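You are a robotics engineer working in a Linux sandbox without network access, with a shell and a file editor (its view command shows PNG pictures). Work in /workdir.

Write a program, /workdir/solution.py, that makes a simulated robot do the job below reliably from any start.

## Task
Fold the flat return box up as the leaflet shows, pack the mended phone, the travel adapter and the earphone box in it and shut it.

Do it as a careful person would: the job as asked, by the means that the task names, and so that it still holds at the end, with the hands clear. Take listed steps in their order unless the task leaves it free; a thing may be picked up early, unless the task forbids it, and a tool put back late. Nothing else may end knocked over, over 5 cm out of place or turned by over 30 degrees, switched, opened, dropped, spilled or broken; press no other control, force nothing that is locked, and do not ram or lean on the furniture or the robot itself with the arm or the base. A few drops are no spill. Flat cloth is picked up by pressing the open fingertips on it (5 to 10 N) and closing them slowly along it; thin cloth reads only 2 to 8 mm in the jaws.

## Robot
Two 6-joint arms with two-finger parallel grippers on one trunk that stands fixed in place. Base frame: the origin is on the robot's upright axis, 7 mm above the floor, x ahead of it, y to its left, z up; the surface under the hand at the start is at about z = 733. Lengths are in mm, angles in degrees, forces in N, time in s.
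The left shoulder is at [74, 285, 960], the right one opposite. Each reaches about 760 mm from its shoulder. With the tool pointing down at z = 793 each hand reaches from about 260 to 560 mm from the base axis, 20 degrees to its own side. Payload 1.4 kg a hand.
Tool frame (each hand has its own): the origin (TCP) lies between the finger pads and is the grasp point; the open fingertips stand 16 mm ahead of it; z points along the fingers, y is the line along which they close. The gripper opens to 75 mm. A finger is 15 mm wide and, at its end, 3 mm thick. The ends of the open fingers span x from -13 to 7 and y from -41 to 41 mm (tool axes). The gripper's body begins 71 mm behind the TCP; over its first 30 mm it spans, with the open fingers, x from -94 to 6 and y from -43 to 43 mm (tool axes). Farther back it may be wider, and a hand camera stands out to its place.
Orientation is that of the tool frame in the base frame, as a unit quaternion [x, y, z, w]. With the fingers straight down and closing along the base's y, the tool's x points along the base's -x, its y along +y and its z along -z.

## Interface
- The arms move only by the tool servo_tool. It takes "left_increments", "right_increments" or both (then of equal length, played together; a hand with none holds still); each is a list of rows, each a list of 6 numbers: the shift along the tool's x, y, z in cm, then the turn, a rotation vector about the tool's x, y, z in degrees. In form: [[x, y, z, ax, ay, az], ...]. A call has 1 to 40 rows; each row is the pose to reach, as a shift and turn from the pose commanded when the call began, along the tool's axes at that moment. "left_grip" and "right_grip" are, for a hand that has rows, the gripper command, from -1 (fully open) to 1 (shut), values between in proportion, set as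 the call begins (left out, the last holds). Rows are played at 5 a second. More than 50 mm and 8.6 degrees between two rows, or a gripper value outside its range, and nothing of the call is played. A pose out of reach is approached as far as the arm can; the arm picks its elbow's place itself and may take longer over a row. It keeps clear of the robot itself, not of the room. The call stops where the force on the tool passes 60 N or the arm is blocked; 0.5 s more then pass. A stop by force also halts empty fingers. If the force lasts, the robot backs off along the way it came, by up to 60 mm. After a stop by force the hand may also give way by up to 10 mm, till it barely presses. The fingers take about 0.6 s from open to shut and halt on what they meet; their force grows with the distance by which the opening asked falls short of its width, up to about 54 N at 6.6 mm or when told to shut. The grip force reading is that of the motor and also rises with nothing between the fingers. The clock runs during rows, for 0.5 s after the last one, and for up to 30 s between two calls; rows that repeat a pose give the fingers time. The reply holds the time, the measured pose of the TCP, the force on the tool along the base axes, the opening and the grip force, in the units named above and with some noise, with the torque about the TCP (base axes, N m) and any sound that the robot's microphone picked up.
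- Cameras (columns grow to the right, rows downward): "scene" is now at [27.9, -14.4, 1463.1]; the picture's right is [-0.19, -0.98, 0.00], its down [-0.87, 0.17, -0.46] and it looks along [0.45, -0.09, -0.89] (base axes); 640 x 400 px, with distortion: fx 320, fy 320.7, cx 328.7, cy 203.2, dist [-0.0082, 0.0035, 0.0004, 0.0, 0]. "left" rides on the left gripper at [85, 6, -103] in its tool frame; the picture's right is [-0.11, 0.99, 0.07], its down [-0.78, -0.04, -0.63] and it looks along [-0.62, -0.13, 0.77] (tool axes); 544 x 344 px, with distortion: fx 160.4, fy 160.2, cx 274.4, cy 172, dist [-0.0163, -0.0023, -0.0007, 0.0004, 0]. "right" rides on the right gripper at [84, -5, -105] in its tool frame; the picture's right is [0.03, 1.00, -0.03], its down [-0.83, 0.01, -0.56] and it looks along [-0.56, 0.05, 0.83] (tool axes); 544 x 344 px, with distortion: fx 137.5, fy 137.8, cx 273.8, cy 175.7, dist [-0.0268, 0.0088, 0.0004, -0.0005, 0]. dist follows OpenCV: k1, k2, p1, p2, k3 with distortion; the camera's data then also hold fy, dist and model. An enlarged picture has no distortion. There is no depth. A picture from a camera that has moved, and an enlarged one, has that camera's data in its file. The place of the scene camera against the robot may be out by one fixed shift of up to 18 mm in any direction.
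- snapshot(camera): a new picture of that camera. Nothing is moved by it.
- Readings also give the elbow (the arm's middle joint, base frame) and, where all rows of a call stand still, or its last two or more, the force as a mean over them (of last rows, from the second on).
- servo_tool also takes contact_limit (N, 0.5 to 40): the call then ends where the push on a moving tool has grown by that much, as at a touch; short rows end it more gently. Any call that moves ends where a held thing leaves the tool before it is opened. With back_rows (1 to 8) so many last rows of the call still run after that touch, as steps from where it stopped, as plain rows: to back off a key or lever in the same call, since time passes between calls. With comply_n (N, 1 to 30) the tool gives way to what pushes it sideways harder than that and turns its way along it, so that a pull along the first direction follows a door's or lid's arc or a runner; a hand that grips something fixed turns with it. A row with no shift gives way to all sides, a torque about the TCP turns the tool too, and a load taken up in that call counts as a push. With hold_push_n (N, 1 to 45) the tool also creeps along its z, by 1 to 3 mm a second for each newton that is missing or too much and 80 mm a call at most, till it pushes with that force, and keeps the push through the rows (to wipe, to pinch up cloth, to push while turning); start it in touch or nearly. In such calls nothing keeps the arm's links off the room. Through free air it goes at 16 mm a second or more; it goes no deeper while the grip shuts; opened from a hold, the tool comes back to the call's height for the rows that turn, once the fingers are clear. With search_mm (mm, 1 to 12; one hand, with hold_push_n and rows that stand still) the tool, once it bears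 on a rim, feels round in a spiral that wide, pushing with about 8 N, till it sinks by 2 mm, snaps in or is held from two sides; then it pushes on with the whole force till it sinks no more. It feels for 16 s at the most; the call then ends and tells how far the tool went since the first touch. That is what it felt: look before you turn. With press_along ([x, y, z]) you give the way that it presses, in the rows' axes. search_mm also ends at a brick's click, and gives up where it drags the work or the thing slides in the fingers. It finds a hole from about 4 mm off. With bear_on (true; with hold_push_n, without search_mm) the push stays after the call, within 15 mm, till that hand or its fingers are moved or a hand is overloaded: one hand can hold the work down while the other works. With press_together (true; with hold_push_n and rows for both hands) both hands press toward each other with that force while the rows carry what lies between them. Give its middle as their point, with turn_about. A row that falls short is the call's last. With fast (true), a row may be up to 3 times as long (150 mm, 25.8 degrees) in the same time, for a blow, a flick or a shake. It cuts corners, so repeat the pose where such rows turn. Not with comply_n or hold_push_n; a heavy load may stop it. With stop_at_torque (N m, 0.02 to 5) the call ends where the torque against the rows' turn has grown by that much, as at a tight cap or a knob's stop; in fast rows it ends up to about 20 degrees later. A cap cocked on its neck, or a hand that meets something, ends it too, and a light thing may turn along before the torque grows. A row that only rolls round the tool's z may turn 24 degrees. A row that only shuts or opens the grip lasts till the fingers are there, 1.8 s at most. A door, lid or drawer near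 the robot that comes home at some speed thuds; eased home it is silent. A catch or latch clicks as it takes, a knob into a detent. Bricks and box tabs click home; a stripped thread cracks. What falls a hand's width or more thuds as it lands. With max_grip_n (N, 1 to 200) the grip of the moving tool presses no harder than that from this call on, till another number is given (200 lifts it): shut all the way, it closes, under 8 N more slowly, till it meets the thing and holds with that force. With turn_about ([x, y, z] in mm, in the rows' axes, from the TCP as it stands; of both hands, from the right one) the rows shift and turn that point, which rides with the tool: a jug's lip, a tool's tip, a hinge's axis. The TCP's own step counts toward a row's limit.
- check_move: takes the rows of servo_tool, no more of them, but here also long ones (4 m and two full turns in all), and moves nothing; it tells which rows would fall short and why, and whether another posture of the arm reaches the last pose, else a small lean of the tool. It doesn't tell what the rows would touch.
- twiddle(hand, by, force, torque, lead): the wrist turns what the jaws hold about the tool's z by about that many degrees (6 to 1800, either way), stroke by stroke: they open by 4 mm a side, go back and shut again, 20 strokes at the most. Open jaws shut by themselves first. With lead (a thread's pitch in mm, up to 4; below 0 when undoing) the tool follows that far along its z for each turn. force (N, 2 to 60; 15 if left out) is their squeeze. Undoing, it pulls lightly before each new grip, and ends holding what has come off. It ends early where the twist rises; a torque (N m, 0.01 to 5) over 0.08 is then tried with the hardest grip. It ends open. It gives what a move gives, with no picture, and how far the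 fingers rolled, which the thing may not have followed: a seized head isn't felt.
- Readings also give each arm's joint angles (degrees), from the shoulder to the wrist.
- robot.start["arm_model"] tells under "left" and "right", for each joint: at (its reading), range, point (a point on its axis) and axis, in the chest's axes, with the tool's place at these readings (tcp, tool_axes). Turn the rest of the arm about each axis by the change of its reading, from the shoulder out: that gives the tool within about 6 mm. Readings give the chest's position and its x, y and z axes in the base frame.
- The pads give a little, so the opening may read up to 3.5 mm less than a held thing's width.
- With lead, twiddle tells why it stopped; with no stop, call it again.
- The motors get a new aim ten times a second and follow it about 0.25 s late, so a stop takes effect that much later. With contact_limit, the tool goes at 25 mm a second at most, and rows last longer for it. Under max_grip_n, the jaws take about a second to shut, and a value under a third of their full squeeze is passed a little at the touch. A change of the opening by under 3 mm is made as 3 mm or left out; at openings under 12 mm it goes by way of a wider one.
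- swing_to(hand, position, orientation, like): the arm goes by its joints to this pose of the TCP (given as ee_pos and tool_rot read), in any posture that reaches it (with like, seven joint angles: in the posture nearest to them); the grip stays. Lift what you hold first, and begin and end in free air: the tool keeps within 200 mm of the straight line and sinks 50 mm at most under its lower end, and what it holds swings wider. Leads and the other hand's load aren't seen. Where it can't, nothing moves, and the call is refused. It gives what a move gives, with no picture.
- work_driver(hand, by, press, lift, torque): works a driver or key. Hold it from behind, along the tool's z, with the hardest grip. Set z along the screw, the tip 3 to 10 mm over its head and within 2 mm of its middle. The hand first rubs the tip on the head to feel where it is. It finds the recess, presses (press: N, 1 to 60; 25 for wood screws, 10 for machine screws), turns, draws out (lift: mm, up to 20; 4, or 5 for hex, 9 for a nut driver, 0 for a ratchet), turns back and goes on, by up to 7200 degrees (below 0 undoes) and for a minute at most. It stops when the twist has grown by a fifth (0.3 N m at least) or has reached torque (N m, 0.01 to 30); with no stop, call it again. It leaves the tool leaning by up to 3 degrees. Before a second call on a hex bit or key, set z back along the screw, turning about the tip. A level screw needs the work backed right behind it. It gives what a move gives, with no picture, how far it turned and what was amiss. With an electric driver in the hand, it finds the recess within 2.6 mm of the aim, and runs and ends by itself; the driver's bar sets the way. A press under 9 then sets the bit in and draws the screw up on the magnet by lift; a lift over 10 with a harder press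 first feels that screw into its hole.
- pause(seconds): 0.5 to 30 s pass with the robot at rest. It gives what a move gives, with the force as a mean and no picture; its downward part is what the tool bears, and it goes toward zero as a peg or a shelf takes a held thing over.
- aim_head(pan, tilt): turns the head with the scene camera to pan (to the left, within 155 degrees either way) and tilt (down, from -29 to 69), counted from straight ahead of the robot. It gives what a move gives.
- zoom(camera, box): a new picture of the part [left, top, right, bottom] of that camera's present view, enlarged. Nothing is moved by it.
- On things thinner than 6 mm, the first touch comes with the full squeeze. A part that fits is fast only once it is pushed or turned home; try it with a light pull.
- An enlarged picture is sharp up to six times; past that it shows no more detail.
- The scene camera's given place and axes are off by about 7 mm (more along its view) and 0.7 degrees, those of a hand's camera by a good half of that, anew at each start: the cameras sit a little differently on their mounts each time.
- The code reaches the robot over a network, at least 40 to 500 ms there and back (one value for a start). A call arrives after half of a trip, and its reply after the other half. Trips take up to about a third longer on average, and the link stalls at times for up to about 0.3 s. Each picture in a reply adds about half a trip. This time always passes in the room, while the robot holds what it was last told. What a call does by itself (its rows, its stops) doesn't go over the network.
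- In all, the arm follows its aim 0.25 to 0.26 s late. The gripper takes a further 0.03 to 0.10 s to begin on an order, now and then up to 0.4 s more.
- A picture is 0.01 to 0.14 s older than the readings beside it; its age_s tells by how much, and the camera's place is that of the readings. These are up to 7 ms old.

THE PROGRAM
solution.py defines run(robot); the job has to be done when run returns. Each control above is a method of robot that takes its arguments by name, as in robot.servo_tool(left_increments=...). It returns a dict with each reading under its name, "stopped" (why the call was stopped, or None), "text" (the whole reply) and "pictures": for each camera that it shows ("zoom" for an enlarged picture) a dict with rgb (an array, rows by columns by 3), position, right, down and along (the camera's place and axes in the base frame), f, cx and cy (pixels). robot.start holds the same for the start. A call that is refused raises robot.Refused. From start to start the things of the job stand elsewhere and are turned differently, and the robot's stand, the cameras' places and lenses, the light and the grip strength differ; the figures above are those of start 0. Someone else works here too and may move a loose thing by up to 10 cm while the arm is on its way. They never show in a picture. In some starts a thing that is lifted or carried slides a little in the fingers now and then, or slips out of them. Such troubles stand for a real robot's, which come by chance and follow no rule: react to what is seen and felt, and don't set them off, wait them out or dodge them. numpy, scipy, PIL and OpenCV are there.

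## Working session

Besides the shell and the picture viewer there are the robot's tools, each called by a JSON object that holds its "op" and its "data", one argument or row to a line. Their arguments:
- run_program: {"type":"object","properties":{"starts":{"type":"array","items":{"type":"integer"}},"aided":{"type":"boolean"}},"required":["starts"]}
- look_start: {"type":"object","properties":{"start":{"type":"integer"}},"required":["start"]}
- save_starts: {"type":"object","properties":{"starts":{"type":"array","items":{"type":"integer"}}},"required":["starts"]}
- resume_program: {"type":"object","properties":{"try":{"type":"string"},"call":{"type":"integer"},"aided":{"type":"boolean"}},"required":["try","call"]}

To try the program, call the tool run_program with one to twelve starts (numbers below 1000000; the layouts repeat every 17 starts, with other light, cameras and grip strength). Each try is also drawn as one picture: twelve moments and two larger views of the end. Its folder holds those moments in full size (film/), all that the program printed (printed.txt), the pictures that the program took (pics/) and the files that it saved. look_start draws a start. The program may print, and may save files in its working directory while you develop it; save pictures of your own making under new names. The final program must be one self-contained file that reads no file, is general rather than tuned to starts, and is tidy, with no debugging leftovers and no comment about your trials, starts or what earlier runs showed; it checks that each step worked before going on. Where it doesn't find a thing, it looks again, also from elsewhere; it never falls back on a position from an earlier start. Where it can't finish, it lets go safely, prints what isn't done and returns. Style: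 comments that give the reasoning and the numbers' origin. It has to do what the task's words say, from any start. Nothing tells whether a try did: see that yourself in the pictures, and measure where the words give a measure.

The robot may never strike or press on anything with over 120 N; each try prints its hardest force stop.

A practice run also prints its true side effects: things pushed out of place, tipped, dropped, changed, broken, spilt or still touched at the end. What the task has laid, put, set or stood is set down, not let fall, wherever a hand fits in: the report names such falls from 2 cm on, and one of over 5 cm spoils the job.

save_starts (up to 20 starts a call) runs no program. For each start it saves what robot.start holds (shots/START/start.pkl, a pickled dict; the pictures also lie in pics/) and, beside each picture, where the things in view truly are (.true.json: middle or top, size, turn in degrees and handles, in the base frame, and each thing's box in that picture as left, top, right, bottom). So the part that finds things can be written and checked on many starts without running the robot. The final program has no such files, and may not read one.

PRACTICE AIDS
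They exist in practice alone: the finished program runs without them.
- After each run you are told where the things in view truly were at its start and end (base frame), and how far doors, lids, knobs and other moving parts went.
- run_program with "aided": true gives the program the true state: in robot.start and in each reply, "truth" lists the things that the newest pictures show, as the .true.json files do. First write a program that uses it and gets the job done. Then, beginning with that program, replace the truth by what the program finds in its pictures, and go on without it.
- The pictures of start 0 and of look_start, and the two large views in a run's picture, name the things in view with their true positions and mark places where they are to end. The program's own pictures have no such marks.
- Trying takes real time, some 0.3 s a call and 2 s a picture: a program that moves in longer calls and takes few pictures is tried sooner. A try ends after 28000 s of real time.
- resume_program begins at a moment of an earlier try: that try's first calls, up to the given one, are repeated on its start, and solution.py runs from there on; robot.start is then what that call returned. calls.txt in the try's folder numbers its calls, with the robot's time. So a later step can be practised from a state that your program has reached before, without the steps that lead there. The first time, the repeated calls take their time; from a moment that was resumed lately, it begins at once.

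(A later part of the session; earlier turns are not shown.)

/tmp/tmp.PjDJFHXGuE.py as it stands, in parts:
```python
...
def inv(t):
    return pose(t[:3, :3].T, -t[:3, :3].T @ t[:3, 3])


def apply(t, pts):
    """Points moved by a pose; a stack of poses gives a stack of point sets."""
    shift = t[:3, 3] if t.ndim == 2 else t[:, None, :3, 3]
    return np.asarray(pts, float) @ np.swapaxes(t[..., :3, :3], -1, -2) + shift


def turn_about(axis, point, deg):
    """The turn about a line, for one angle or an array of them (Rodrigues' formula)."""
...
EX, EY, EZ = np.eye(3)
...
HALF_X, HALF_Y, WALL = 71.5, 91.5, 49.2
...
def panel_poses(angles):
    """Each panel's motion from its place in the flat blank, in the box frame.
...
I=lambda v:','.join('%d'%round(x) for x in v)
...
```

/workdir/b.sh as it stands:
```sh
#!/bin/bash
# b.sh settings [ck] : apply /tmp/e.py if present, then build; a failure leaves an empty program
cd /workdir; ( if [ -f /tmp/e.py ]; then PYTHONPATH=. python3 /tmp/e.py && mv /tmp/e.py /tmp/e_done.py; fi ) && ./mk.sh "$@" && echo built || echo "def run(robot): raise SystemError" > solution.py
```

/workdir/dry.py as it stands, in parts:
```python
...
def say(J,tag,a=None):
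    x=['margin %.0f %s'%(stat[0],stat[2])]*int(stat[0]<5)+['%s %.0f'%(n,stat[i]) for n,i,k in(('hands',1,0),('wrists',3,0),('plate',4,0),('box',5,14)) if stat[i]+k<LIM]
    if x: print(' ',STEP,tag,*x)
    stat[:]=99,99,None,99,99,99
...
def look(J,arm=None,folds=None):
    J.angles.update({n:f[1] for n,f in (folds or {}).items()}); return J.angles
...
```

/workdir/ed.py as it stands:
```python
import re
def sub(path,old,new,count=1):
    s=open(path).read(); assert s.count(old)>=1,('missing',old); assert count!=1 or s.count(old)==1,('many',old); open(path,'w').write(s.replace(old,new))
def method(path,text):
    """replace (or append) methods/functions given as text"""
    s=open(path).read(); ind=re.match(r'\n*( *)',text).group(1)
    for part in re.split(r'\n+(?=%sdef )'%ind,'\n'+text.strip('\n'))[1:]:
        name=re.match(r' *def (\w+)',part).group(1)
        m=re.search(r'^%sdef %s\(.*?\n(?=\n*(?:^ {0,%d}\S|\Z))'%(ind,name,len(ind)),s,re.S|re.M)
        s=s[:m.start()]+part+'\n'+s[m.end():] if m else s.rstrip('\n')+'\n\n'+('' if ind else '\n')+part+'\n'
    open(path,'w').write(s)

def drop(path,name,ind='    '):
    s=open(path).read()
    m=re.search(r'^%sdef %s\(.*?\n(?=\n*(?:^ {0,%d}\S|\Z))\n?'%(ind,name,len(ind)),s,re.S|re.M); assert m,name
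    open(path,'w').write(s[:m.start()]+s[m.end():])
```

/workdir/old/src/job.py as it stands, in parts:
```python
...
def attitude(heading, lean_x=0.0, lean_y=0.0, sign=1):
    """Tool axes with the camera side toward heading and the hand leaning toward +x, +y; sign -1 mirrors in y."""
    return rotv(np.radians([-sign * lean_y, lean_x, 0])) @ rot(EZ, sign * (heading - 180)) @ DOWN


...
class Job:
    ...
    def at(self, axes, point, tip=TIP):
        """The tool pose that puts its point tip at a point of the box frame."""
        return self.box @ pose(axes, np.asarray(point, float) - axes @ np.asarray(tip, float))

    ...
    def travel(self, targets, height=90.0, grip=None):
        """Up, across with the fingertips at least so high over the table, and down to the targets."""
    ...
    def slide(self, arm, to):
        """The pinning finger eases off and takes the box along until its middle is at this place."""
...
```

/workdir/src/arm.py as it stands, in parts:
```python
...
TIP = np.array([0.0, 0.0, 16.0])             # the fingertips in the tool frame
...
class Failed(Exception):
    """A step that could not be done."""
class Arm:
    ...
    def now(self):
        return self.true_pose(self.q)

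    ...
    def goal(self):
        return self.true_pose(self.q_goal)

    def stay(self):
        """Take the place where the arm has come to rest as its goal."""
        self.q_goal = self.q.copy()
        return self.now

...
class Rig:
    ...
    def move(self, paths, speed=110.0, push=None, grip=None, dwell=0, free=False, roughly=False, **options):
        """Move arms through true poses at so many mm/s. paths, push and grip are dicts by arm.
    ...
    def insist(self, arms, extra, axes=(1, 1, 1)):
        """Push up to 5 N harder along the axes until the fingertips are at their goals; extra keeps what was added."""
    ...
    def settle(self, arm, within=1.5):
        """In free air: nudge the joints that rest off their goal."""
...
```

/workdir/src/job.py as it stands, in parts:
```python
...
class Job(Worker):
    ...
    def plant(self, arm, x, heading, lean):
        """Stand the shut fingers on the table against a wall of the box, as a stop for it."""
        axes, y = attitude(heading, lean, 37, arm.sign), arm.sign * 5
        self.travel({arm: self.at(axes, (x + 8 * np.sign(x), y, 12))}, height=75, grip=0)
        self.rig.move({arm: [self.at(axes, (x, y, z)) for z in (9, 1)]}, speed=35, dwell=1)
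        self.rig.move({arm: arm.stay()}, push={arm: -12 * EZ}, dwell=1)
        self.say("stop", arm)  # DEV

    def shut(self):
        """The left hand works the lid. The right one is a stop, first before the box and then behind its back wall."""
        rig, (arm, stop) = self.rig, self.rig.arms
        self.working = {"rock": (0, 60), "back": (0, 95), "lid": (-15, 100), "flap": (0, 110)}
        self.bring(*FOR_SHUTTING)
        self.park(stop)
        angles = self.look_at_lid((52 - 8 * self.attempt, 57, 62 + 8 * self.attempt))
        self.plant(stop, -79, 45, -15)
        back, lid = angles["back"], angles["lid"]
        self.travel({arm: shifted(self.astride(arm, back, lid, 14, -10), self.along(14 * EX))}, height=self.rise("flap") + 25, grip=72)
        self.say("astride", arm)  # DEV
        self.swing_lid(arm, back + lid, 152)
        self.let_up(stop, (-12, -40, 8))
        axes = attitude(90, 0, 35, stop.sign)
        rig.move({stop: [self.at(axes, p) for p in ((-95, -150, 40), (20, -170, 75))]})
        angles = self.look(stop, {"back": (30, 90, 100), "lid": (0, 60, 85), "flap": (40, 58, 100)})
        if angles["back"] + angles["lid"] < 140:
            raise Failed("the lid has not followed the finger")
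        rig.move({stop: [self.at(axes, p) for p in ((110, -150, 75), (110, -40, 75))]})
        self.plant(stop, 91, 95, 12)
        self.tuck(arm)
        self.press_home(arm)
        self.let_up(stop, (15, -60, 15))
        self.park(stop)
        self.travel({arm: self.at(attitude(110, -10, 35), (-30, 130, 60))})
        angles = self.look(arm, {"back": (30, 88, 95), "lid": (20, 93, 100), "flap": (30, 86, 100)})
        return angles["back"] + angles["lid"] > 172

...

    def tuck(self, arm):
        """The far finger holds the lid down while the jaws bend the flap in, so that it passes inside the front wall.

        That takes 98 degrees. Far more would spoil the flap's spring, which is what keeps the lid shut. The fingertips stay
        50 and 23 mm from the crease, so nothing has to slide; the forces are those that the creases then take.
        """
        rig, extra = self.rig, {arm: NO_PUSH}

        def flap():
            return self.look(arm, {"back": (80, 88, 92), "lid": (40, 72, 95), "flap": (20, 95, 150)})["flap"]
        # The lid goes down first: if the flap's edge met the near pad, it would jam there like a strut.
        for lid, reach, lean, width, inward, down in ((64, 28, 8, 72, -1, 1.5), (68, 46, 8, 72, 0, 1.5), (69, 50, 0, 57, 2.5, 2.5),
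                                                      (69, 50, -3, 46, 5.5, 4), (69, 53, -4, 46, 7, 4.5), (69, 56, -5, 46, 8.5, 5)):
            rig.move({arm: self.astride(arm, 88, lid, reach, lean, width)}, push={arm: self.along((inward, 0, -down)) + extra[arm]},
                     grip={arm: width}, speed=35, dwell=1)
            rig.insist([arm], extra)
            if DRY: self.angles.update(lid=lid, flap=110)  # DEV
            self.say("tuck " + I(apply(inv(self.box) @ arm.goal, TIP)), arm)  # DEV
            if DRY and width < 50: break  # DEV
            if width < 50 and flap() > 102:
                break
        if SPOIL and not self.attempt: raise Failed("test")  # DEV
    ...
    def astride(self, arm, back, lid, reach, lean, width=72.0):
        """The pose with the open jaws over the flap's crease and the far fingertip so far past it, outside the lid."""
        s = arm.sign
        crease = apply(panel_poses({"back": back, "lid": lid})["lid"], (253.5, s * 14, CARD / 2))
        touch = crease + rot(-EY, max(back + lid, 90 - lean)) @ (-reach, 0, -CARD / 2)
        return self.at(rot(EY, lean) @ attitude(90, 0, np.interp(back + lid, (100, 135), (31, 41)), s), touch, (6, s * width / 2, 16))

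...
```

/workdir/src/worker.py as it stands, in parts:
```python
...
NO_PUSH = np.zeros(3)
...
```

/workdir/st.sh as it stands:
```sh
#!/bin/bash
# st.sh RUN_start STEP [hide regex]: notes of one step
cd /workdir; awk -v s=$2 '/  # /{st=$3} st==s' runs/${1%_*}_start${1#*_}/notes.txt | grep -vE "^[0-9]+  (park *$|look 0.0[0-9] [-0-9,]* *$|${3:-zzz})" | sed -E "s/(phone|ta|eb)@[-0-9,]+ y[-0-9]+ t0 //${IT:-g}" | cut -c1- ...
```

```bash
cd /workdir && cat src/arm.py src/dev.py
```

```text
# ---------------------------------------------------------------- arms
DOWN = np.diag([-1.0, 1.0, -1.0])            # fingers straight down, closing along y
TIP = np.array([0.0, 0.0, 16.0])             # the fingertips in the tool frame
OPEN = 75.0
# The joints act as springs (N m per radian): a lead of J^T F / stiffness gives the force F within a fifth.
STIFFNESS = np.array([80, 80, 80, 10, 10, 10.0])
# Degrees by which a joint trails its aim through friction; first guess, refined from each free move.
FRICTION = np.array([0.3, 1.15, 0.9, 0.7, 0.55, 0.55])
# Expected size of the reading's errors: joint zeros (degrees), place of the arm's foot (mm), camera mount
# (mm, degrees) and sag (degrees per N m).
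ERROR_SIZE = np.r_[[1, 1, 1, 4, 3, 3], [20] * 3, [3] * 3, [0.4] * 3, [0.01, 0.15, 0.15, 0.7, 1, 0.1]]
ERROR_MEAN = np.r_[np.zeros(15), [0, 0.06, 0.05, 0.5, 0.9, 0]]


class Failed(Exception):
    """A step that could not be done."""


class Arm:
    """One arm: maps true poses to the motors' readings, and keeps track of what it was told."""

    adrift = False       # after a stop the commanded pose is known only to some millimetres

    def __init__(self, name, start):
        self.name = name
        self.sign = 1 if name == "left" else -1
        self.kin = Kinematics(start["arm_model"][name], np.array(start["chest position"]))
        self.errors = ERROR_MEAN.copy()
        self.sightings = []
        self.read(start)
        self.mount = inv(self.reading) @ View(start["pictures"][name]).given
        self.commanded = self.reading
        self.q_goal = self.q.copy()
        self.slide = np.zeros(6)             # -1..1: the way each joint last moved
        self.push = np.zeros(3)              # force that the fingertips are asked to exert
        self.trim = np.zeros(6)
        self.lag_sums = np.tile(np.diag([3.0, 6.0]), (6, 1, 1)), np.c_[3.0 * FRICTION, np.zeros(6)]

    def read(self, reply):
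        self.reading = pose(Rotation.from_quat(reply[self.name + "_tool_rot"]).as_matrix(), reply[self.name + "_ee_pos"])
        q = np.array(reply[self.name + "_joint angles"], float)[REAL]
        # The angles are rounded to 0.1 degrees; the position reading is finer.
        t, j = self.kin.jacobian(q)
        j = np.radians(j[:3])
        self.q = q + j.T @ np.linalg.solve(j @ j.T + 3 * np.eye(3), self.reading[:3, 3] - t[:3, 3])
        self.force = np.array(reply[self.name + "_force"], float)
        self.width = float(reply[self.name + "_width"])

    def gravity(self, q):
        """Rough torque of the arm's own weight on each joint (N m); only its shape matters."""
        t, p, a = self.kin.chain(q)
        centres = np.array([p[0], (p[1] + p[2]) / 2, (p[2] + p[3]) / 2, p[4], p[5], apply(t, (-44, 0, -95))])
        mass = np.array([0, 1.5, 1.0, 0.45, 0.4, 0.6])
        moment = np.cumsum((centres * mass[:, None])[::-1], 0)[::-1] - p * np.cumsum(mass[::-1])[::-1, None]
        return 0.00981 * (moment[:, 0] * a[:, 1] - moment[:, 1] * a[:, 0])

    def true_pose(self, q, errors=None, load=None):
        e = self.errors if errors is None else errors
        t = self.kin.forward(q + e[:6] + e[15:] * (self.gravity(q) if load is None else load))
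        t[:3, 3] += e[6:9]
        return t

    def solve(self, target, near=None):
        """Motor angles that truly put the tool at the target, or None."""
        near = self.q_goal if near is None else near
        q = self.kin.inverse(pose(target[:3, :3], target[:3, 3] - self.errors[6:9]), near + self.errors[:6])
        return None if q is None else q - self.errors[:6] - self.errors[15:] * self.gravity(q - self.errors[:6])

    def reach(self, target, near):
        """Like solve, but far out the fingers point outward as much as it takes to keep the elbow bent."""
        tip = apply(target, TIP)
        across = np.cross(tip - self.kin.point[0], EZ)
        for tilt in np.arange(0, 40, 1.5):
            q = self.solve(turn_about(across, tip, tilt) @ target, near)
            if q is not None and q[2] > 38:
                return q
        return None

    def margin(self, q):
        """Degrees to the nearest joint stop, by the reading or in truth."""
        return -90.0 if q is None else min(self.kin.margin(q), self.kin.margin(q + self.errors[:6]))

    @property
    def now(self):
        return self.true_pose(self.q)

    @property
    def goal(self):
        return self.true_pose(self.q_goal)

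    def stay(self):
        """Take the place where the arm has come to rest as its goal."""
        self.q_goal = self.q.copy()
        return self.now

    def camera(self, q):
        return self.true_pose(q) @ self.mount @ twist(self.errors[9:15])

    def lag(self):
        """Per joint: degrees lost to friction, and a constant lag."""
        return np.linalg.solve(self.lag_sums[0], self.lag_sums[1][..., None])[..., 0].T

    def friction_scale(self, q):
        """The shoulder's friction grows with its load, by about 8 percent per N m."""
        scale = np.ones(6)
        scale[1] = 1 + 0.08 * (abs(self.gravity(q)[1]) - 10)
        return scale

    def aim(self, q, push):
        """Take q as the next goal; returns the pose to command so that the arm gets there despite friction."""
        self.slide = np.clip(self.slide + (q - self.q_goal) / 0.15, -1, 1)
        self.q_goal, self.push = q, push
        t, j = self.kin.jacobian(q)
        torque = (j[:3].T @ push + j[3:].T @ np.cross(t[:3, :3] @ TIP, push)) / 1000
        friction, constant = self.lag()
        self.q_aim = q + friction * self.friction_scale(q) * self.slide + constant + self.trim \
            + np.degrees(torque / STIFFNESS)
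        self.q_aim = np.clip(self.q_aim, self.kin.range[:, 0] + 0.7, self.kin.range[:, 1] - 0.7)
        return self.kin.forward(self.q_aim)

    def learn_friction(self, moved):
        """After a move through free air, what the joints still lack is their friction."""
        x = np.c_[self.slide * self.friction_scale(self.q), np.ones(6)]
        use = moved & (np.abs(self.q - self.q_goal) < 1.2)
        self.lag_sums[0][use] += (x[:, :, None] * x[:, None, :])[use]
        self.lag_sums[1][use] += (x * (self.q_aim - self.q)[:, None])[use]

    def calibrate(self):
        """Fit the errors to all sightings (motor angles, true camera pose, its covariance)."""
        loads = [self.gravity(s[0]) for s in self.sightings]
        # The joints' play (about 0.7 mm, 0.15 degrees at the camera) adds to each picture's own uncertainty.
        play = np.diag([0.7] * 3 + [0.15] * 3) ** 2
        white = [np.linalg.inv(np.linalg.cholesky(s[2] + play)) for s in self.sightings]

        def residuals(z):
            e = ERROR_MEAN + z * ERROR_SIZE
            mount = self.mount @ twist(e[9:15])
            d = [inv(s[1]) @ self.true_pose(s[0], e, g) @ mount for s, g in zip(self.sightings, loads)]
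            return np.array([w @ np.r_[t[:3, 3], np.degrees(cv2.Rodrigues(t[:3, :3])[0].ravel())] for w, t in zip(white, d)])

        z = (self.errors - ERROR_MEAN) / ERROR_SIZE
        for turn in range(5):
            r = residuals(z)
            weight = np.repeat(1 / (1 + (r ** 2).sum(1) / (1e6 if turn < 2 else 30)), 6)
            j = np.stack([(residuals(z + 0.01 * e) - r).ravel() / 0.01 for e in np.eye(len(z))], 1)
            z = z - np.linalg.solve(j.T @ (j * weight[:, None]) + np.eye(len(z)), j.T @ (weight * r.ravel()) + z)
        self.errors = ERROR_MEAN + z * ERROR_SIZE
        return np.sqrt((residuals(z) ** 2).mean(1))


class Rig:
    """Both arms and the cameras."""

    carrying = False

    def __init__(self, robot):
        self.robot = robot
        self.left, self.right = Arm("left", robot.start), Arm("right", robot.start)
        self.arms = (self.left, self.right)
        self.heard = ""

    def other(self, arm):
        return self.right if arm is self.left else self.left

    def take(self, reply):
        for arm in self.arms:
            arm.read(reply)
        self.heard += " ".join(line for line in reply["text"].splitlines() if "sound" in line or "hear" in line)

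    def play(self, aims, grips=None, **options):
        """Send one commanded pose per row for each arm named."""
        while aims:
            count = min(40, max(len(rows) for rows in aims.values()))
            call = dict(options)
            for arm, rows in aims.items():
                rows = (rows + rows[-1:] * count)[:count]
                steps = [inv(arm.commanded) @ t for t in rows]
                call[arm.name + "_increments"] = [np.r_[t[:3, 3] / 10, np.degrees(rotvec_of(t[:3, :3]))].tolist() for t in steps]
                if grips and arm in grips:
                    call[arm.name + "_grip"] = float(np.clip(1 - 2 * grips[arm] / OPEN, -1, 1))
                if any(d > 48 or a > 8.3 for d, a in map(gap, [arm.commanded] + rows, rows)):
                    call["fast"] = True      # friction leads that change sign can lengthen a row
                arm.commanded = rows[-1]
            reply = self.robot.servo_tool(**call)
            self.take(reply)
            if not reply["stopped"] and not any("out of reach" in key for key in reply):
                aims = {arm: rows[count:] for arm, rows in aims.items() if len(rows) > count}
                continue
            # Any stop makes both arms take their measured poses as their commands.
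            self.left.adrift = self.right.adrift = True
            if "left the tool" in str(reply["stopped"]) and not self.carrying:
                # Card that only slid between the jaws counts as a lost load: go on from that row.
                row = int((re.findall(r"row (\d+)", reply["stopped"]) or [count])[0]) - 1
                rest = {arm: aims.get(arm, [])[row:] or [arm.commanded] for arm in self.arms}
                aims = {arm: [blend(arm.reading, rows[0], s) for s in (0.25, 0.5, 0.75)] + rows for arm, rows in rest.items()}
                for arm in self.arms:
                    arm.commanded = arm.reading
                continue
            self.robot.note("STOP", reply["stopped"], [reply[k] for k in reply if "out of reach" in k])  # DEV
            for arm in self.arms:
                arm.commanded, arm.q_goal, arm.push = arm.reading, arm.q.copy(), np.zeros(3)
            raise Failed(f"a move was cut short: {reply['stopped'] or 'out of reach'}")

    def move(self, paths, speed=110.0, push=None, grip=None, dwell=0, free=False, roughly=False, **options):
        """Move arms through true poses at so many mm/s. paths, push and grip are dicts by arm.

        push is one force, or one for each pose of the path; it stays until another is given.
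        """
        aims, moved = {}, {}
        for arm, path in paths.items():
            path = [path] if isinstance(path, np.ndarray) else list(path)
            forces = np.broadcast_to(np.asarray((push or {}).get(arm, arm.push), float), (len(path), 3))
            rows, a, fa, q = [], arm.goal, arm.push, arm.q_goal
            for b, fb in zip(path, forces):
                distance, angle = gap(a, b)
                n = max(1, int(np.ceil(max(distance / (speed / 5), angle / 5, np.linalg.norm(fb - fa) / 4) - 0.01)))
                steps = np.arange(1.0, n + 1)
                if b is path[-1] and distance / n > 12:      # the soft arm overshoots a sudden halt
                    steps = np.r_[steps[:-1], n - 0.5, n - 0.2, n - 0.06, n]
                for s in steps / n:
                    q = arm.reach(blend(a, b, s), q)
                    # On the way, a joint may wait at its stop; the roll may fall a tenth short, since it doesn't move the tips.
                    if q is None or arm.kin.margin(q * (1, 1, 1, 1, 1, 0.9)) < (0 if s == 1 and b is path[-1] and not roughly else -20):
                        raise Failed(f"the {arm.name} arm cannot reach a pose")
                    rows.append((q, fa + (fb - fa) * s))
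                a, fa = b, fb
            aims[arm] = rows
        for arm, rows in aims.items():
            track = np.array([arm.q_goal] + [r[0] for r in rows])
            arm.trim = np.where(np.abs(track - track[0]).max(0) > 2, 0, arm.trim)
            last = track[-1] - track[max(0, len(track) - 4)]
            moved[arm] = (np.abs(last) > 1) & ((track[-1] - track[-2]) * np.sign(last) > 0.2)
            aims[arm] = [arm.aim(*r) for r in rows + rows[-1:] * dwell]
        self.play(aims, grip, **options)
        if free:
            for arm in aims:
                arm.learn_friction(moved[arm])

    def insist(self, arms, extra, axes=(1, 1, 1)):
        """Push up to 5 N harder along the axes until the fingertips are at their goals; extra keeps what was added."""
        for _ in range(2):
            lack = {arm: (apply(arm.goal, TIP) - apply(arm.now, TIP)) * axes for arm in arms}
            if max(map(np.linalg.norm, lack.values())) < 4:
                return
            more = {arm: np.clip(extra[arm] + 0.2 * lack[arm], -5, 5) for arm in arms}      # an arm gives 0.28 N a mm
            self.move({arm: arm.goal for arm in arms}, push={arm: arm.push + more[arm] - extra[arm] for arm in arms}, dwell=1)
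            extra.update(more)

    def settle(self, arm, within=1.5):
        """In free air: nudge the joints that rest off their goal."""
        for _ in range(3):
            if np.linalg.norm(apply(arm.now, TIP) - apply(arm.goal, TIP)) < within:
                return
            lack = arm.q_goal - arm.q
            off = np.abs(lack) > np.array([0.1, 0.1, 0.12, 0.25, 0.25, 0.5])
            same = off & (np.sign(lack) == arm.slide)
            arm.trim = np.where(same, np.clip(arm.trim + lack, -1, 1), np.where(off, 0, arm.trim))
            arm.slide = np.where(off, np.sign(lack), arm.slide)
            # A joint at rest holds half as much again as a sliding one: one row of extra lead breaks it loose.
            kick = 0.5 * FRICTION * arm.slide * off
            last = arm.aim(arm.q_goal, arm.push)
            self.play({arm: [arm.kin.forward(arm.q_aim + kick), last, last]})

    def hand_view(self, arm, box=None):
        """A picture of the hand's camera, placed by the calibrated arm."""
        if box is None:
            view = View(self.robot.snapshot(camera=arm.name)["pictures"][arm.name])
        else:
            view = View(self.robot.zoom(camera=arm.name, box=box)["pictures"]["zoom"])
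        q = arm.kin.inverse(view.given @ inv(arm.mount), arm.q)
        view.q = arm.q if q is None else q
        view.pose = arm.camera(view.q)
        return view

    def anchor(self, arm):
        """In free air: rows are relative, so restate the commanded pose by the one call that takes it whole."""
        try:
            self.take(self.robot.swing_to(hand=arm.name, position=arm.commanded[:3, 3].tolist(), like=np.insert(arm.q, 2, 0).tolist(),
                                          orientation=Rotation.from_matrix(arm.commanded[:3, :3]).as_quat().tolist()))
            arm.adrift = False
        except self.robot.Refused:
            self.robot.note("ANCHOR REFUSED")  # DEV
            pass

import pickle, time, traceback, base64, zlib, io, sys
DRY=FINE=SPOIL=False; TRIES=3; LAST=99
class Rec:
    """dev only: records calls"""
    def __init__(s, robot):
        s.r=robot; s.start=robot.start; s.Refused=robot.Refused; s.log=[]; s.truth={}; s.upd(robot.start); s.txt=[]; s.n=0; s.looks=[]; s.said=''
    def upd(s,r):
        s.seen=set()
        for t in r.get('truth') or []:
            n=t['name'].replace('flat return box ','').replace('flat return box','box'); s.truth[n]=t; s.seen.add(n)
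    def __getattr__(s,n):
        f=getattr(s.r,n)
        def g(**k):
            s.n+=1; r=f(**k); s.log.append((n,k,{k:v for k,v in r.items() if k!='pictures'},s.n)); s.upd(r); return r
        return g
    def note(s,*a):
        s.txt.append('%d '%s.n+' '.join(str(np.round(x,1).tolist()).replace(' ','') if isinstance(x,(np.ndarray,float)) else str(x) for x in a))
    def save(s):
        pickle.dump(s.log,open('log.pkl','wb')); pickle.dump(s.looks,open('looks.pkl','wb')); open('notes.txt','w').write('\n'.join(s.txt)+'\n')
TN={'front':'front wall','top':'wall top','inner':'inner wall','back':'back wall','flap':'lid flap','left wing':'left lid wing','right wing':'right lid wing','phone':'mended phone'}
I=lambda v:','.join('%d'%round(x) for x in v)
ab=lambda n:''.join(w[0] for w in n.split()) if ' ' in n else n
def boxT(J,raw=False):
    b=J.robot.truth['box']; R=rot(EZ,b['yaw']+90); t=np.radians(b['tilt']); T=pose(R,np.array(b['centre'])-R@[71.5*(1-np.cos(t)),0,1.5+71.5*np.sin(t)])
    return T if raw else J.W@T
def trueA(J):
    T=J.robot.truth; A={n:T[TN.get(n,n)]['now'] for n in FOLDS if TN.get(n,n) in T}; A['rock']=T['box']['tilt']; A['back']=A.get('back',0)-A['rock']; return A
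def _zero(J):
    if 'box' in J.robot.truth: J.W=J.box@inv(boxT(J,1)); J.robot.note('blank',I(J.box[:3,3]),int(yaw_of(J.box)),'off',I(J.box[:3,3]-boxT(J,1)[:3,3]))
def _say(J,tag,a=None):
    G=J.rig; x=[]
    if hasattr(J,'W'):
        d=inv(J.box)@boxT(J); A=trueA(J); old=J.__dict__.setdefault('_old',{}); ch={n:v for n,v in A.items() if abs(v-old.get(n,0))>2}; old.update(ch)
        off=np.r_[d[:2,3],yaw_of(d)]; x=['%s=%.0f'%(ab(n),v) for n,v in ch.items()]+(['BOX '+I(off)] if abs(off).max()>2.5 else [])
        for it in(PHONE,ADAPTER,EARPHONES):
            t=J.robot.truth.get(TN.get(it.name,it.name))
            if t:
                if np.abs(np.subtract(t['centre'],old.setdefault(it.name,t['centre']))).max()>1: x.append('%s@%s y%d t%d'%(ab(it.name),I(apply(inv(boxT(J,1)),t['centre'])),t['yaw']-yaw_of(boxT(J,1)),t['tilt'])); old[it.name]=t['centre']
    J.robot.note(' '+tag,*([a.name[0],I(J.tip(a)),'F',I(J.box[:3,:3].T@a.force)]+['w%.0f'%a.width]*int(a.width>1) if a else []),*x,G.heard[J.__dict__.get('_h',0):]); J._h=len(G.heard)
def _saw(J,scene,close,box,angles,folds,guess):
    R=J.robot; aided=hasattr(J,'W'); A=trueA(J) if aided else {}; d=inv(boxT(J) if aided else J.box)@box
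    R.looks.append(dict(n=R.n,views=[(s.view.given,s.view.pose) for s in [scene]+close],pal=dict(J.palettes),box0=J.box,guess=guess,folds=folds,box=box,angles=angles,T=boxT(J) if aided else None,A=A))
    bad=aided and (max(abs(d[0,3]),abs(d[1,3]),2*abs(yaw_of(d)))>3 or any(abs(angles[n]-A.get(n,0))>9 for n in folds))
    R.note('LOOK!' if bad else ' look','%.2f'%scene.misfit(box,angles),I([*d[:2,3],yaw_of(d)]),*['%s %.0f'%(ab(n),angles[n])+('/%.0f'%A[n] if n in A else '') for n in folds])
def _spotted(J,tag,item,match,place):
    t=J.robot.truth.get(TN.get(item.name,item.name))
    J.robot.note(' '+tag,ab(item.name),'%.2f'%match,I([*apply(inv(place)@J.W,t['centre'])[:2],(yaw_of(place)-t['yaw']+90)%180-90]) if t else I([*(inv(J.box)@place)[:2,3],yaw_of(inv(J.box)@place)]))
def _trouble(J):
    J.robot.note('AT',*[f.name+':%d'%f.lineno for f in traceback.extract_tb(sys.exc_info()[2])[1:]])
Worker.say=_say; Worker.saw=_saw; Worker.zero=_zero; Worker.spotted=_spotted; Worker.trouble=_trouble
def freeze(J,i):
    class P(pickle.Pickler):
        def persistent_id(s,o):
            if o is J.robot: return 'robot'
            if isinstance(o,type) and globals().get(o.__name__) is o and o.__name__!='Rotation': return o.__name__
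            if isinstance(o,np.ndarray) and o.size>200000: return 'none'
    f=io.BytesIO(); P(f).dump((J,i,J.robot.n,J.robot.truth)); open('ck_%02d_%d.txt'%(i,J.robot.n),'w').write('\nSTATE=%r\n'%base64.b64encode(zlib.compress(f.getvalue())))
def thaw(robot,state):
    class U(pickle.Unpickler):
        def persistent_load(s,n): return robot if n=='robot' else globals().get(n)
    J,i,robot.n,T=U(io.BytesIO(zlib.decompress(base64.b64decode(state)))).load(); robot.truth={**T,**robot.truth}; J.table.__dict__.setdefault('brown',np.uint8(J.table.taken&(PLAN[...,0]>680))); return J,i
def main(robot):
    J,first=thaw(robot,STATE) if 'STATE' in globals() else (Job(robot),0)
    for i,(what,*step) in list(enumerate(J.steps()))[first:]:
        if i>first: freeze(J,i)
        if i>LAST: break
        robot.note(' #',i,step[0].__name__,I([*J.box[:2,3],yaw_of(J.box)]))
        if J.persist(*step): robot.note('GAVE UP',i,what); break
    else: robot.note('DONE')
    J.release(); J.park(*J.rig.arms); J.zoom(J.box[:3,3]+(30,0,30),180); J.say('end')
def run(robot):
    R=Rec(robot)
    try: main(R)
    except Exception:
        e=sys.exc_info(); R.note('EXC %r '%e[1]+' '.join(f.name+':%d'%f.lineno for f in traceback.extract_tb(e[2])))
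    R.save()
```

```bash
cd /workdir && ./st.sh 103_57 16 | head -60; echo; ./st.sh 101_66 16 | head -50
```

```text
424  # 16 shut 417,-3,0
427 LOOK! 0.01 0,0,0 rock 0/0 back 35/42 lid 10/0 flap 55/58
430  stop r -84,-4,-1 F -4,-4,16 
431  astride l 187,9,106 F 0,0,1 w72 
432  swing l -47,10,121 F 0,0,2 w72 back=90 lid=57 
436  look 0.01 0,0,0 back 91/90 lid 60/60 flap 60/54
440  stop r 97,-12,3 F 1,0,14 lid=60 flap=54 rbe=90 
443  tuck -54,10,110 l -49,7,111 F 0,-1,1 w72 back=86 flap=61 BOX -17,7,0 
446  tuck -40,10,96 l -42,10,95 F 0,-1,2 w72 back=89 lid=64 flap=64 BOX -13,7,0 
449  tuck -31,10,88 l -24,7,90 F 0,0,0 w57 lid=76 flap=58 BOX 10,18,-1 
450  tuck -25,10,87 l -24,8,88 F -1,1,2 w46 flap=64 BOX 10,18,-1 
452  look 0.04 1,0,1 back 90/87 lid 76/77 flap 66/65
453  tuck -23,10,86 l -21,9,86 F -7,3,2 w47 flap=77 BOX 12,11,-10 
455 LOOK! 0.02 0,0,2 back 89/87 lid 76/77 flap 86/77
458  tuck -20,10,84 l -24,7,85 F -11,1,4 w47 back=87 BOX 8,8,-9 
460 LOOK! 0.01 0,0,1 back 87/87 lid 78/77 flap 107/76
461  in l -32,-3,85 F -7,0,5 w47 
462  in l -32,-3,85 F -7,0,6 w47 
463  in l -32,-3,85 F -8,-1,7 w47 
464  in l -32,-3,85 F -8,-1,8 w47 
465  in l -32,-3,85 F -8,-1,9 w47 
466  in l -32,-3,85 F -7,-1,9 w47 
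467  in l -32,-3,85 F -7,0,8 w47 
468  in l -33,-3,84 F -7,-1,9 w47 
469  in l -33,-3,84 F -8,-1,9 w47 
470  in l -33,-3,84 F -6,0,11 w47 
471  in l -33,-3,84 F -8,-1,11 w47 
472  in l -33,-3,84 F -7,0,14 w47 
473  in l -33,-2,84 F -8,-1,15 w47 
474  in l -33,-2,84 F -6,-1,14 w47 
475  in l -34,-2,83 F -7,-1,18 w47 
476  in l -34,-2,83 F -7,-1,17 w47 lid=78 
477  in l -37,0,78 F -7,-2,15 w47 flap=75 
478  in l -38,0,76 F -6,0,18 w47 
478 AT shut:1429 tuck:1518
483  park back=54 lid=47 flap=58 rbe=88 BOX -32,4,-10 
484 LOOK! 0.25 11,0,2 rock 0/0 back 68/54 lid 28/47 flap 64/58
485  look 0.01 0,-1,0 rock 1/0 back 57/54 lid 38/47 flap 58/58
486 AGAIN shut the flap has not gone in
490  pinch l -44,89,28 F -1,1,1 w2 back=50 lid=45 
491  brought l -45,89,29 F 1,0,1 w3 
496  look 0.01 0,0,0 ls 92/92 rs 90/90
499  look 0.01 -1,0,0 rock 0/0 back 48/50 lid 47/45 flap 57/58
502  stop r -85,-4,-1 F -4,-1,16 
503  astride l 72,5,164 F 2,-1,1 w72 
504  swing l -48,10,119 F 0,1,2 w72 back=84 lid=67 flap=53 
508  look 0.01 0,0,0 back 88/87 lid 68/68 flap 55/52
512  stop r 96,-13,2 F 1,0,14 back=87 
515  tuck -54,10,110 l -49,6,110 F 2,0,-1 w72 back=84 
518  tuck -40,10,96 l -60,22,76 F 1,-1,1 w72 back=90 lid=83 flap=45 rbe=90 BOX 1,14,-5 
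521  tuck -31,10,88 l -19,6,88 F 0,-1,-1 w57 back=86 lid=79 flap=54 lw=96 BOX 14,15,-6 
524  tuck -26,10,87 l -19,8,84 F 1,-1,0 w46 lid=82 BOX 15,16,-7 
526  look 0.06 0,-1,1 back 90/86 lid 79/82 flap 57/54
528  tuck -23,10,86 l -21,7,84 F -5,1,1 w46 BOX 10,9,-9 
530  look 0.02 0,0,1 back 88/86 lid 80/81 flap 59/54
533  tuck -20,10,84 l -25,9,81 F -10,1,2 w46 BOX 3,6,-6 
535  look 0.01 0,0,1 back 85/86 lid 86/83 flap 55/54
536  in l -29,5,78 F -5,0,1 w46 
537  in l -30,6,76 F -6,0,2 w46 lid=86 flap=51 
538  in l -30,5,75 F -6,0,4 w46 flap=48 

411  # 16 shut 426,-15,0
414 LOOK! 0.01 1,0,0 rock 0/0 back 35/42 lid 10/0 flap 55/58
417  stop r -83,-8,2 F -2,-2,15 
418  astride l 185,8,108 F 0,0,1 w72 
419  swing l -3,10,142 F 3,0,2 w72 back=90 lid=20 lbe=90 
422  swing l -42,12,123 F 2,-1,0 w72 lid=47 rbe=90 
424  look 0.01 1,0,0 back 92/90 lid 46/47 flap 63/58
428  stop r 94,-9,2 F -1,-1,15 
431  tuck -54,10,110 l -55,11,108 F -2,2,1 w72 lid=62 
434  tuck -40,10,96 l -39,7,98 F 1,-1,2 w72 
437  tuck -31,10,88 l -30,14,86 F -1,1,1 w57 back=86 lid=77 flap=62 BOX 3,-2,1 
440  tuck -25,10,87 l -26,14,87 F -4,4,2 w47 lid=75 flap=98 BOX 3,-2,1 
442 LOOK! 0.02 1,-1,-1 back 86/86 lid 75/75 flap 113/98
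443  in l -31,16,84 F -4,4,1 w47 
444  in l -33,16,80 F -5,5,2 w47 lid=79 
445  in l -33,16,76 F -4,6,1 w47 
446  in l -34,16,72 F -4,4,1 w47 lid=82 
447  in l -35,15,68 F -4,4,1 w47 
448  in l -36,15,65 F -3,3,0 w47 lid=86 
450 LOOK! 0.01 1,0,0 back 88/87 lid 86/86 flap 116/98
451  home l -39,14,60 F 0,0,1 w57 flap=92 
452  home l -41,14,63 F -1,1,3 w72 
453  home l -43,14,51 F 1,1,3 w72 lid=95 flap=85 
454  pressed l -43,14,50 F 1,0,2 w72 
455  free l -44,45,106 F 0,0,-1 w72 
460 LOOK! 0.01 1,0,0 back 89/88 lid 88/95 flap 72/85
460 DONE
463  end 
```

```bash
cd /workdir && cat > /tmp/e.py <<'EOF'
from ed import *
method('src/job.py','''    def plant(self, arm, x, y, heading, lean):
        """Stand the shut fingers on the table against a wall of the box, as a stop for it."""
        axes = attitude(heading, lean, 37, arm.sign)
        self.travel({arm: self.at(axes, (x + 10 * np.sign(x), y, 14))}, height=75, grip=0)
        self.rig.move({arm: self.at(axes, (x, y, 12))}, speed=35, dwell=1)
        self.rig.settle(arm, 2.5)
        self.rig.move({arm: self.at(axes, (x, y, 0))}, speed=35, dwell=1)
        self.rig.move({arm: arm.stay()}, push={arm: -12 * EZ}, dwell=1)
        self.say("stop", arm)  # DEV
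''')
sub('src/job.py','self.plant(stop, -79, 45, -15)','self.plant(stop, -81, -5, 45, -15)')
sub('src/job.py','self.plant(stop, 91, 95, 12)','self.plant(stop, 83, 45, 95, 12)          # it leans, and meets the wall\'s rim in line with the other hand')
sub('src/job.py','''        self.tuck(arm)
''','''        self.bend_flap(arm)
        self.tuck(arm)
''')
method('src/job.py','''    def bend_flap(self, arm):
        """The far finger holds the lid down while the jaws bend the flap in, so that it will pass inside the front wall.

        That takes 98 degrees; over 125 would spoil the flap's spring, which is what keeps the lid shut. The fingertips
        stay 50 and 24 mm from the crease, so nothing has to slide.
        """
        rig, extra = self.rig, {arm: NO_PUSH}
        # The near fingertip comes from above: if the flap's edge met its pad, it would jam there like a strut.
        rig.move({arm: self.astride(arm, 88, 66, 48, 18)}, push={arm: self.along((0.5, 0, -1.5))}, speed=35, dwell=1)
        for bend, reach in ((55, 50), (80, 50), (98, 50), (112, 50), (112, 53), (112, 56), (112, 59), (112, 62)):
            rig.insist([arm], extra)
            angles = self.look(arm, {"back": (75, 88, 92), "lid": (40, 66, 95), "flap": (20, self.angles["flap"], 130)})
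            near = apply(inv(self.box @ panel_poses(angles)["lid"]) @ arm.now, (6, -arm.sign * arm.width / 2, 16))
            self.say("bend " + I(apply(inv(self.box) @ arm.goal, TIP)) + " near " + I(near - (253.5, 0, 0)), arm)  # DEV
            if near[0] < 253.5 - 4 and near[2] > 12:
                return
            along, across = 50 + 26 * np.cos(np.radians(bend)), 26 * np.sin(np.radians(bend))
            width, lean = np.hypot(along, across), 180 - angles["back"] - angles["lid"] - np.degrees(np.arctan2(across, along))
            force = (bend - 55) / 14 + (reach - 50) / 3          # N along the lid
            rig.move({arm: self.astride(arm, 87, 67, reach, lean, width)}, grip={arm: width}, speed=35, dwell=1,
                     push={arm: self.along((force, 0, -1.5 - force / 3)) + extra[arm]})
        raise Failed("the flap has not bent in")
''')
method('src/job.py','''    def tuck(self, arm):
        """The hand turns down with the lid, in small steps, since the near finger must not get caught inside the wall."""
        if SPOIL and not self.attempt: raise Failed("test")  # DEV
        step, push, more = self.box @ turn_about(-EY, (HALF_X + 2, 0, 51), 2) @ inv(self.box), arm.push, 0
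        while apply(inv(self.box) @ arm.now, (6, -arm.sign * arm.width / 2, 16))[2] > 59:
            lags = arm.now[2, 3] - arm.goal[2, 3] > 2.5
            more += lags
            if more > 8:          # N: a flap that has met the rim would be flattened
                raise Failed("the flap has not gone in")
            self.rig.move({arm: arm.goal if lags else step @ arm.goal}, push={arm: push - more * EZ}, speed=35)
            self.say("in", arm)  # DEV
        if self.look(arm, {"back": (80, 88, 92), "lid": (60, 84, 95), "flap": (20, 95, 130)})["flap"] < 80:
            raise Failed("the flap has slipped past the finger")
''')
EOF
./b.sh "TRIES=1" runs/103_start57/ck_16_424.txt; cat dry.py | head -50
```

```text
built
"""dry run of solution.py (needs STATE): reach margins and arm-arm clearance per step"""
import sys,pickle
from scipy.spatial import cKDTree
import os; exec(open(os.environ.get('SOL','/workdir/solution.py')).read()); DRY=True
def boxpts(x0,x1,y0,y1,z0,z1,d=12):
    g=np.stack(np.meshgrid(*[np.linspace(a,b,max(2,int(abs(b-a)/d)+1)) for a,b in((x0,x1),(y0,y1),(z0,z1))]),-1).reshape(-1,3); return g
def cyl(a,b,r):
    u=unit(b-a); v=unit(np.cross(u,[.3,.5,.8])); w=np.cross(u,v); th=np.linspace(0,6.28,14)
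    return np.vstack([a+(b-a)*s+rr*(np.outer(np.cos(th),v)+np.outer(np.sin(th),w)) for s in np.linspace(0,1,int(np.linalg.norm(b-a)/14)+2) for rr in ((r,r/2) if s in(0,1) else (r,))])
def handpts(w):
    P=[]
    for z in np.arange(16,-73,-8.):
        x=np.interp(-z,[-16,0,15,30,42],[-8,-28,-46,-66,-95]); th=np.interp(-z,[-16,0,15,30,42,70],[2.5,6,11,18,27,30])
        for s in(1,-1): P.append(boxpts(x,6,s*w/2,s*(w/2+th),z,z))
    P+=[boxpts(-95,6,-46,46,-60,-80),cyl(np.array([-44,0,-75.]),np.array([-44,0,-195.]),30),boxpts(-98,-74,-16,16,-80,-110),boxpts(-15,75,-6,6,-119,-131),boxpts(73,104,-16,16,-105,-140)]
    return np.vstack(P)
def cloud(a,q,true=True):
    e=a.errors*true
    t,p,ax=a.kin.chain(q+e[:6]); p=p+e[6:9]; T=a.true_pose(q,e); c=apply(T,(-44,0,-165))
    return apply(T,handpts(a.width)),np.vstack([cyl(c,c+100*ax[4],45),cyl(p[3]-45*ax[3],p[3]+45*ax[3],45),cyl(p[2],p[3],55),cyl(p[3],c+70*ax[4],40)])
TRACK=[]; import os; MODES=eval(os.environ.get('M','(1,0)'))
def boxcloud(B,angles,skip=('floor',)):
    out=[]
    for n,T in panel_poses(angles).items():
        if n in skip: continue
        o=np.array(PANELS[n][3],np.float32); g=boxpts(o[:,0].min(),o[:,0].max(),o[:,1].min(),o[:,1].max(),1.5,1.5,4)[::2]
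        out.append(apply(B@T,g[[cv2.pointPolygonTest(o,(float(p[0]),float(p[1])),True)>-.5 for p in g]]))
    return np.vstack(out)
class Fake:
    truth={}; seen=set(); Refused=KeyError
    def __init__(s,n):
        import glob,json
        s.start=pickle.load(open(f'/workdir/shots/{n}/start.pkl','rb')); s.T={t['name']:t for f in glob.glob(f'/workdir/shots/{n}/pics/*.true.json') for t in json.load(open(f))['things']}
    def note(s,*a): pass
    def __getattr__(s,n): return lambda **k:None
stat=[99,99,None,99,99,99]; JOB=[]; _i=Job.__init__
def init(J,*a): _i(J,*a); JOB.append(J)
Job.__init__=init; CL={}
_aim=Arm.aim
def aim(a,q,push): _aim(a,q,push); return q,a.q_aim.copy()
def play(G,aims,grips=None,**o):
    for a,w in (grips or {}).items(): a.width=w if o.get('max_grip_n',200)==200 else 3 if STEP not in (13,14,15) or o['max_grip_n']==20 else ITEM.size[1]
    n=max(map(len,aims.values()),default=0)
    for i in range(n):
        for a,r in aims.items():
            a.q,a.q_aim=r[min(i,len(r)-1)]; m=a.margin(a.q)
            if m<stat[0]: stat[0]=m; stat[2]=(a.name,np.round(a.q).tolist())
        if (n-1-i)%3: continue
        TRACK.append([None]+[(a.q.copy(),a.width) for a in G.arms])
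        J=JOB[0]; key=(J.box.tobytes(),str(J.angles))
```

{"op": "resume_program", "data": {
  "try": "runs/103_start57",
  "call": 424,
  "aided": true
}}

```text
start 57: the program ran to its end; ended at 1174 s after 63 calls; force stops 0; side effects: none; picture: runs/104_start57/film.png
truly, at the start (base frame, mm): flat return box middle [432.0, -137.0, 743.0], turned -69.0 degrees; mended phone middle [506.0, 188.0, 749.0], turned -26.0 degrees; flat return box inside top [433.0, -136.0, 744.0], turned -69.0 degrees; travel adapter middle [682.0, -329.0, 753.0], turned 2.0 degrees; earphone box middle [479.0, -406.0, 752.0], turned 35.0 degrees; flat return box right front ear middle [383.0, -280.0, 743.0], turned to -0.0 degrees (shut 90.0, open 0.0); flat return box left front ear middle [299.0, -64.0, 743.0], turned to -0.0 degrees (shut 90.0, open 0.0); flat return box wall top middle [316.0, -182.0, 743.0], turned to -0.0 degrees (shut 90.0, open 0.0); flat return box front wall middle [342.0, -172.0, 743.0], turned to -0.0 degrees (shut 90.0, open 0.0); flat return box inner wall middle [290.0, -192.0, 743.0], turned to -0.0 degrees (shut 90.0, open 0.0); flat return box left side middle [390.0, -29.0, 743.0], turned to 0.0 degrees (shut 90.0, open 0.0); flat return box right side middle [474.0, -245.0, 743.0], turned to 0.0 degrees (shut 90.0, open 0.0); flat return box left back ear middle [479.0, 6.0, 743.0], turned to 0.0 degrees (shut 90.0, open 0.0); flat return box right back ear middle [563.0, -211.0, 743.0], turned to 0.0 degrees (shut 90.0, open 0.0); flat return box back wall middle [522.0, -102.0, 743.0], turned to -0.0 degrees (shut 90.0, open 0.0); flat return box left lid wing middle [571.0, 30.0, 743.0], turned to 0.0 degrees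 (shut 90.0, open 0.0)
truly, at the end (base frame, mm): flat return box middle [374.0, -18.0, 743.0], turned -93.0 degrees; mended phone middle [410.0, -14.0, 752.0], turned -92.0 degrees; flat return box inside top [376.0, -18.0, 744.0], turned -93.0 degrees; travel adapter middle [358.0, 35.0, 756.0], turned 88.0 degrees; earphone box middle [353.0, -63.0, 755.0], turned 87.0 degrees; blue charging lead middle [388.0, 312.0, 745.0]; green charging lead middle [441.0, 387.0, 743.0]; wide blue plug middle [485.0, 333.0, 746.0], turned -92.0 degrees; narrow blue plug middle [498.0, 301.0, 745.0], turned -78.0 degrees; wide green plug middle [495.0, 477.0, 746.0], turned -58.0 degrees; flat return box right side middle [370.0, -110.0, 767.0], turned to 89.9 degrees (shut 90.0, open 0.0); flat return box right front ear middle [303.0, -77.0, 767.0], turned to 89.6 degrees (shut 90.0, open 0.0); flat return box left side middle [379.0, 73.0, 767.0], turned to 91.4 degrees (shut 90.0, open 0.0); flat return box right lid wing middle [449.0, -107.0, 849.0], turned to 95.3 degrees (shut 90.0, open 0.0); narrow green plug middle [563.0, 410.0, 745.0], turned -55.0 degrees; flat return box left lid wing middle [458.0, 62.0, 849.0], turned to 98.5 degrees (shut 90.0, open 0.0)
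truly, parts that move: flat return box right front ear turns from 90 (shut) to 0 (open) degrees: -0 at the start, -75.2 to 150.6 on the way, 89.6 at the end; flat return box left front ear turns from 90 (shut) to 0 (open) degrees: -0 at the start, -77.5 to 156.9 on the way, 89.6 at the end; flat return box wall top turns from 90 (shut) to 0 (open) degrees: -0 at the start, -0 to 98.6 on the way, 92.3 at the end; flat return box front wall turns from 90 (shut) to 0 (open) degrees: -0 at the start, -0 to 90.6 on the way, 89.4 at the end; flat return box inner wall turns from 90 (shut) to 0 (open) degrees: -0 at the start, -0 to 109.3 on the way, 86.8 at the end; flat return box left side turns from 90 (shut) to 0 (open) degrees: 0 at the start, 0 to 160.6 on the way, 91.4 at the end; flat return box right side turns from 90 (shut) to 0 (open) degrees: 0 at the start, 0 to 160 on the way, 89.9 at the end; flat return box left back ear turns from 90 (shut) to 0 (open) degrees: 0 at the start, -77.4 to 153.3 on the way, 89.7 at the end
```

```bash
cd /workdir && ./st.sh 104_57 16; cat pic.py | head -20; ls runs/104_start57/pics | head -40
```

```text
424  # 16 shut 417,-3,0
427 LOOK! 0.01 -1,0,0 rock 0/0 back 34/42 lid 10/0 flap 55/58
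433  stop r -87,-4,-1 F -5,-3,18 
434  astride l 185,10,99 F -2,2,0 w72 
435  swing l -48,9,121 F 0,1,2 w72 lid=57 
439 LOOK! 0.01 0,-1,1 back 92/41 lid 60/60 flap 61/55
446  stop r 84,43,3 F 1,1,14 back=90 lid=60 flap=55 rbe=90 
451  look 0.01 0,0,1 back 92/90 lid 63/64 flap 55/55
451  bend -33,10,104 near 16,15,8 l -32,10,101 F 1,1,1 w72 lid=64 
455  look 0.01 1,0,0 back 88/87 lid 67/67 flap 66/64
455  bend -28,13,97 near 10,16,17 l -28,11,97 F 1,-1,1 w68 back=87 lid=67 flap=64 
459  look 0.01 0,0,1 back 87/86 lid 70/71 flap 81/78
459  bend -33,10,92 near 5,15,19 l -29,11,92 F 0,1,1 w60 lid=71 flap=78 
463 LOOK! 0.01 1,0,0 back 86/85 lid 73/72 flap 116/97
463  bend -26,11,89 near -3,16,19 l -26,12,88 F -2,1,0 w54 flap=97 
466  look 0.01 0,0,0 back 86/85 lid 73/73 flap 117/114
466  bend -23,10,88 near -9,16,19 l -24,12,88 F -3,1,2 w47 flap=114 
467  in l -23,12,85 F -3,1,1 w47 lid=74 flap=118 
468  in l -23,11,83 F -4,1,2 w47 
469  in l -22,10,81 F -3,0,1 w47 flap=123 
470  in l -12,8,85 F -1,0,1 w47 lid=67 flap=130 
471  in l -12,8,85 F 0,-1,1 w47 
472  in l -12,8,85 F 0,-1,1 w47 
473  in l -12,8,85 F -1,-1,1 w47 
474  in l -12,9,85 F -1,-2,2 w47 
475  in l -13,9,84 F 0,-1,2 w47 
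476  in l -13,9,83 F 0,-1,3 w47 
477  in l -13,10,83 F -1,-3,3 w47 
477 AT shut:1432 tuck:1496
483  park back=51 lid=43 flap=76 rbe=88 BOX -37,4,-5 
484 LOOK! 0.30 18,0,0 rock 0/0 back 57/51 lid 47/43 flap 51/76
485  look 0.01 -2,-1,1 rock 1/0 back 47/51 lid 46/43 flap 77/76
486 AGAIN shut the flap has not gone in
486 GAVE UP 16 shutting the lid
487  end 
"""picture files by call number"""
import glob,re,sys
def pictures(run):
    calls=[l.split() for l in open(run+'/calls.txt') if re.match(r'\d+ ',l)]
    shots=[int(c[0]) for c in calls if c[3] in('zoom','snapshot')]
    files=sorted(glob.glob(run+'/pics/*.png'),key=lambda f:int(f.split('/')[-1].split('_')[0]))
    return dict(zip(shots[::-1],files[::-1]))
def named(a):
    run,n=a.split(':'); return pictures('runs/%s_start%s'%tuple(run.split('_')))[int(n)]
if __name__=='__main__': print(*map(named,sys.argv[1:]))
479_zoom.json
479_zoom.png
481_left.json
481_left.png
482_zoom.json
482_zoom.png
494_right.json
494_right.png
495_zoom.json
495_zoom.png
506_left.json
506_left.png
507_zoom.json
507_zoom.png
510_left.json
510_left.png
511_zoom.json
511_zoom.png
514_left.json
514_left.png
515_zoom.json
515_zoom.png
518_left.json
518_left.png
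519_zoom.json
519_zoom.png
521_left.json
521_left.png
522_zoom.json
522_zoom.png
541_zoom.json
541_zoom.png
542_zoom.json
542_zoom.png
543_scene.json
543_scene.png
544_zoom.json
544_zoom.png
```

```bash
cd /workdir && cat > /tmp/e.py <<'EOF'
from ed import *
sub('src/job.py','((55, 50), (80, 50), (98, 50), (112, 50), (112, 53), (112, 56), (112, 59), (112, 62))','((55, 50), (80, 50), (98, 50), (107, 50), (107, 53), (107, 56), (107, 59), (107, 62))')
method('src/job.py','''    def tuck(self, arm):
        """The hand turns down with the lid, in small steps, since the near finger must not get caught inside the wall."""
        if SPOIL and not self.attempt: raise Failed("test")  # DEV
        step, push = self.box @ turn_about(-EY, (HALF_X + 3, 0, 51), 2) @ inv(self.box), arm.push
        for _ in range(35):
            lack = apply(arm.goal, TIP) - apply(arm.now, TIP)
            push = push + np.clip(0.2 * lack, -1, 1)
            self.rig.move({arm: arm.goal if np.linalg.norm(lack) > 3.5 else step @ arm.goal}, push={arm: push}, speed=35)
            self.say("in " + I(apply(inv(self.box) @ arm.goal, TIP)) + " p " + I(push), arm)  # DEV
            if apply(inv(self.box) @ arm.now, (6, -arm.sign * arm.width / 2, 16))[2] < 59:
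                if self.look(arm, {"back": (80, 88, 92), "lid": (60, 84, 95), "flap": (20, 95, 130)})["flap"] > 80:
                    return
                break
            if push[2] < -11:          # a flap that has met the rim would be flattened
                break
        raise Failed("the flap has not gone in")
''')
EOF
./b.sh "TRIES=1" runs/103_start57/ck_16_424.txt
```

```text
built
```

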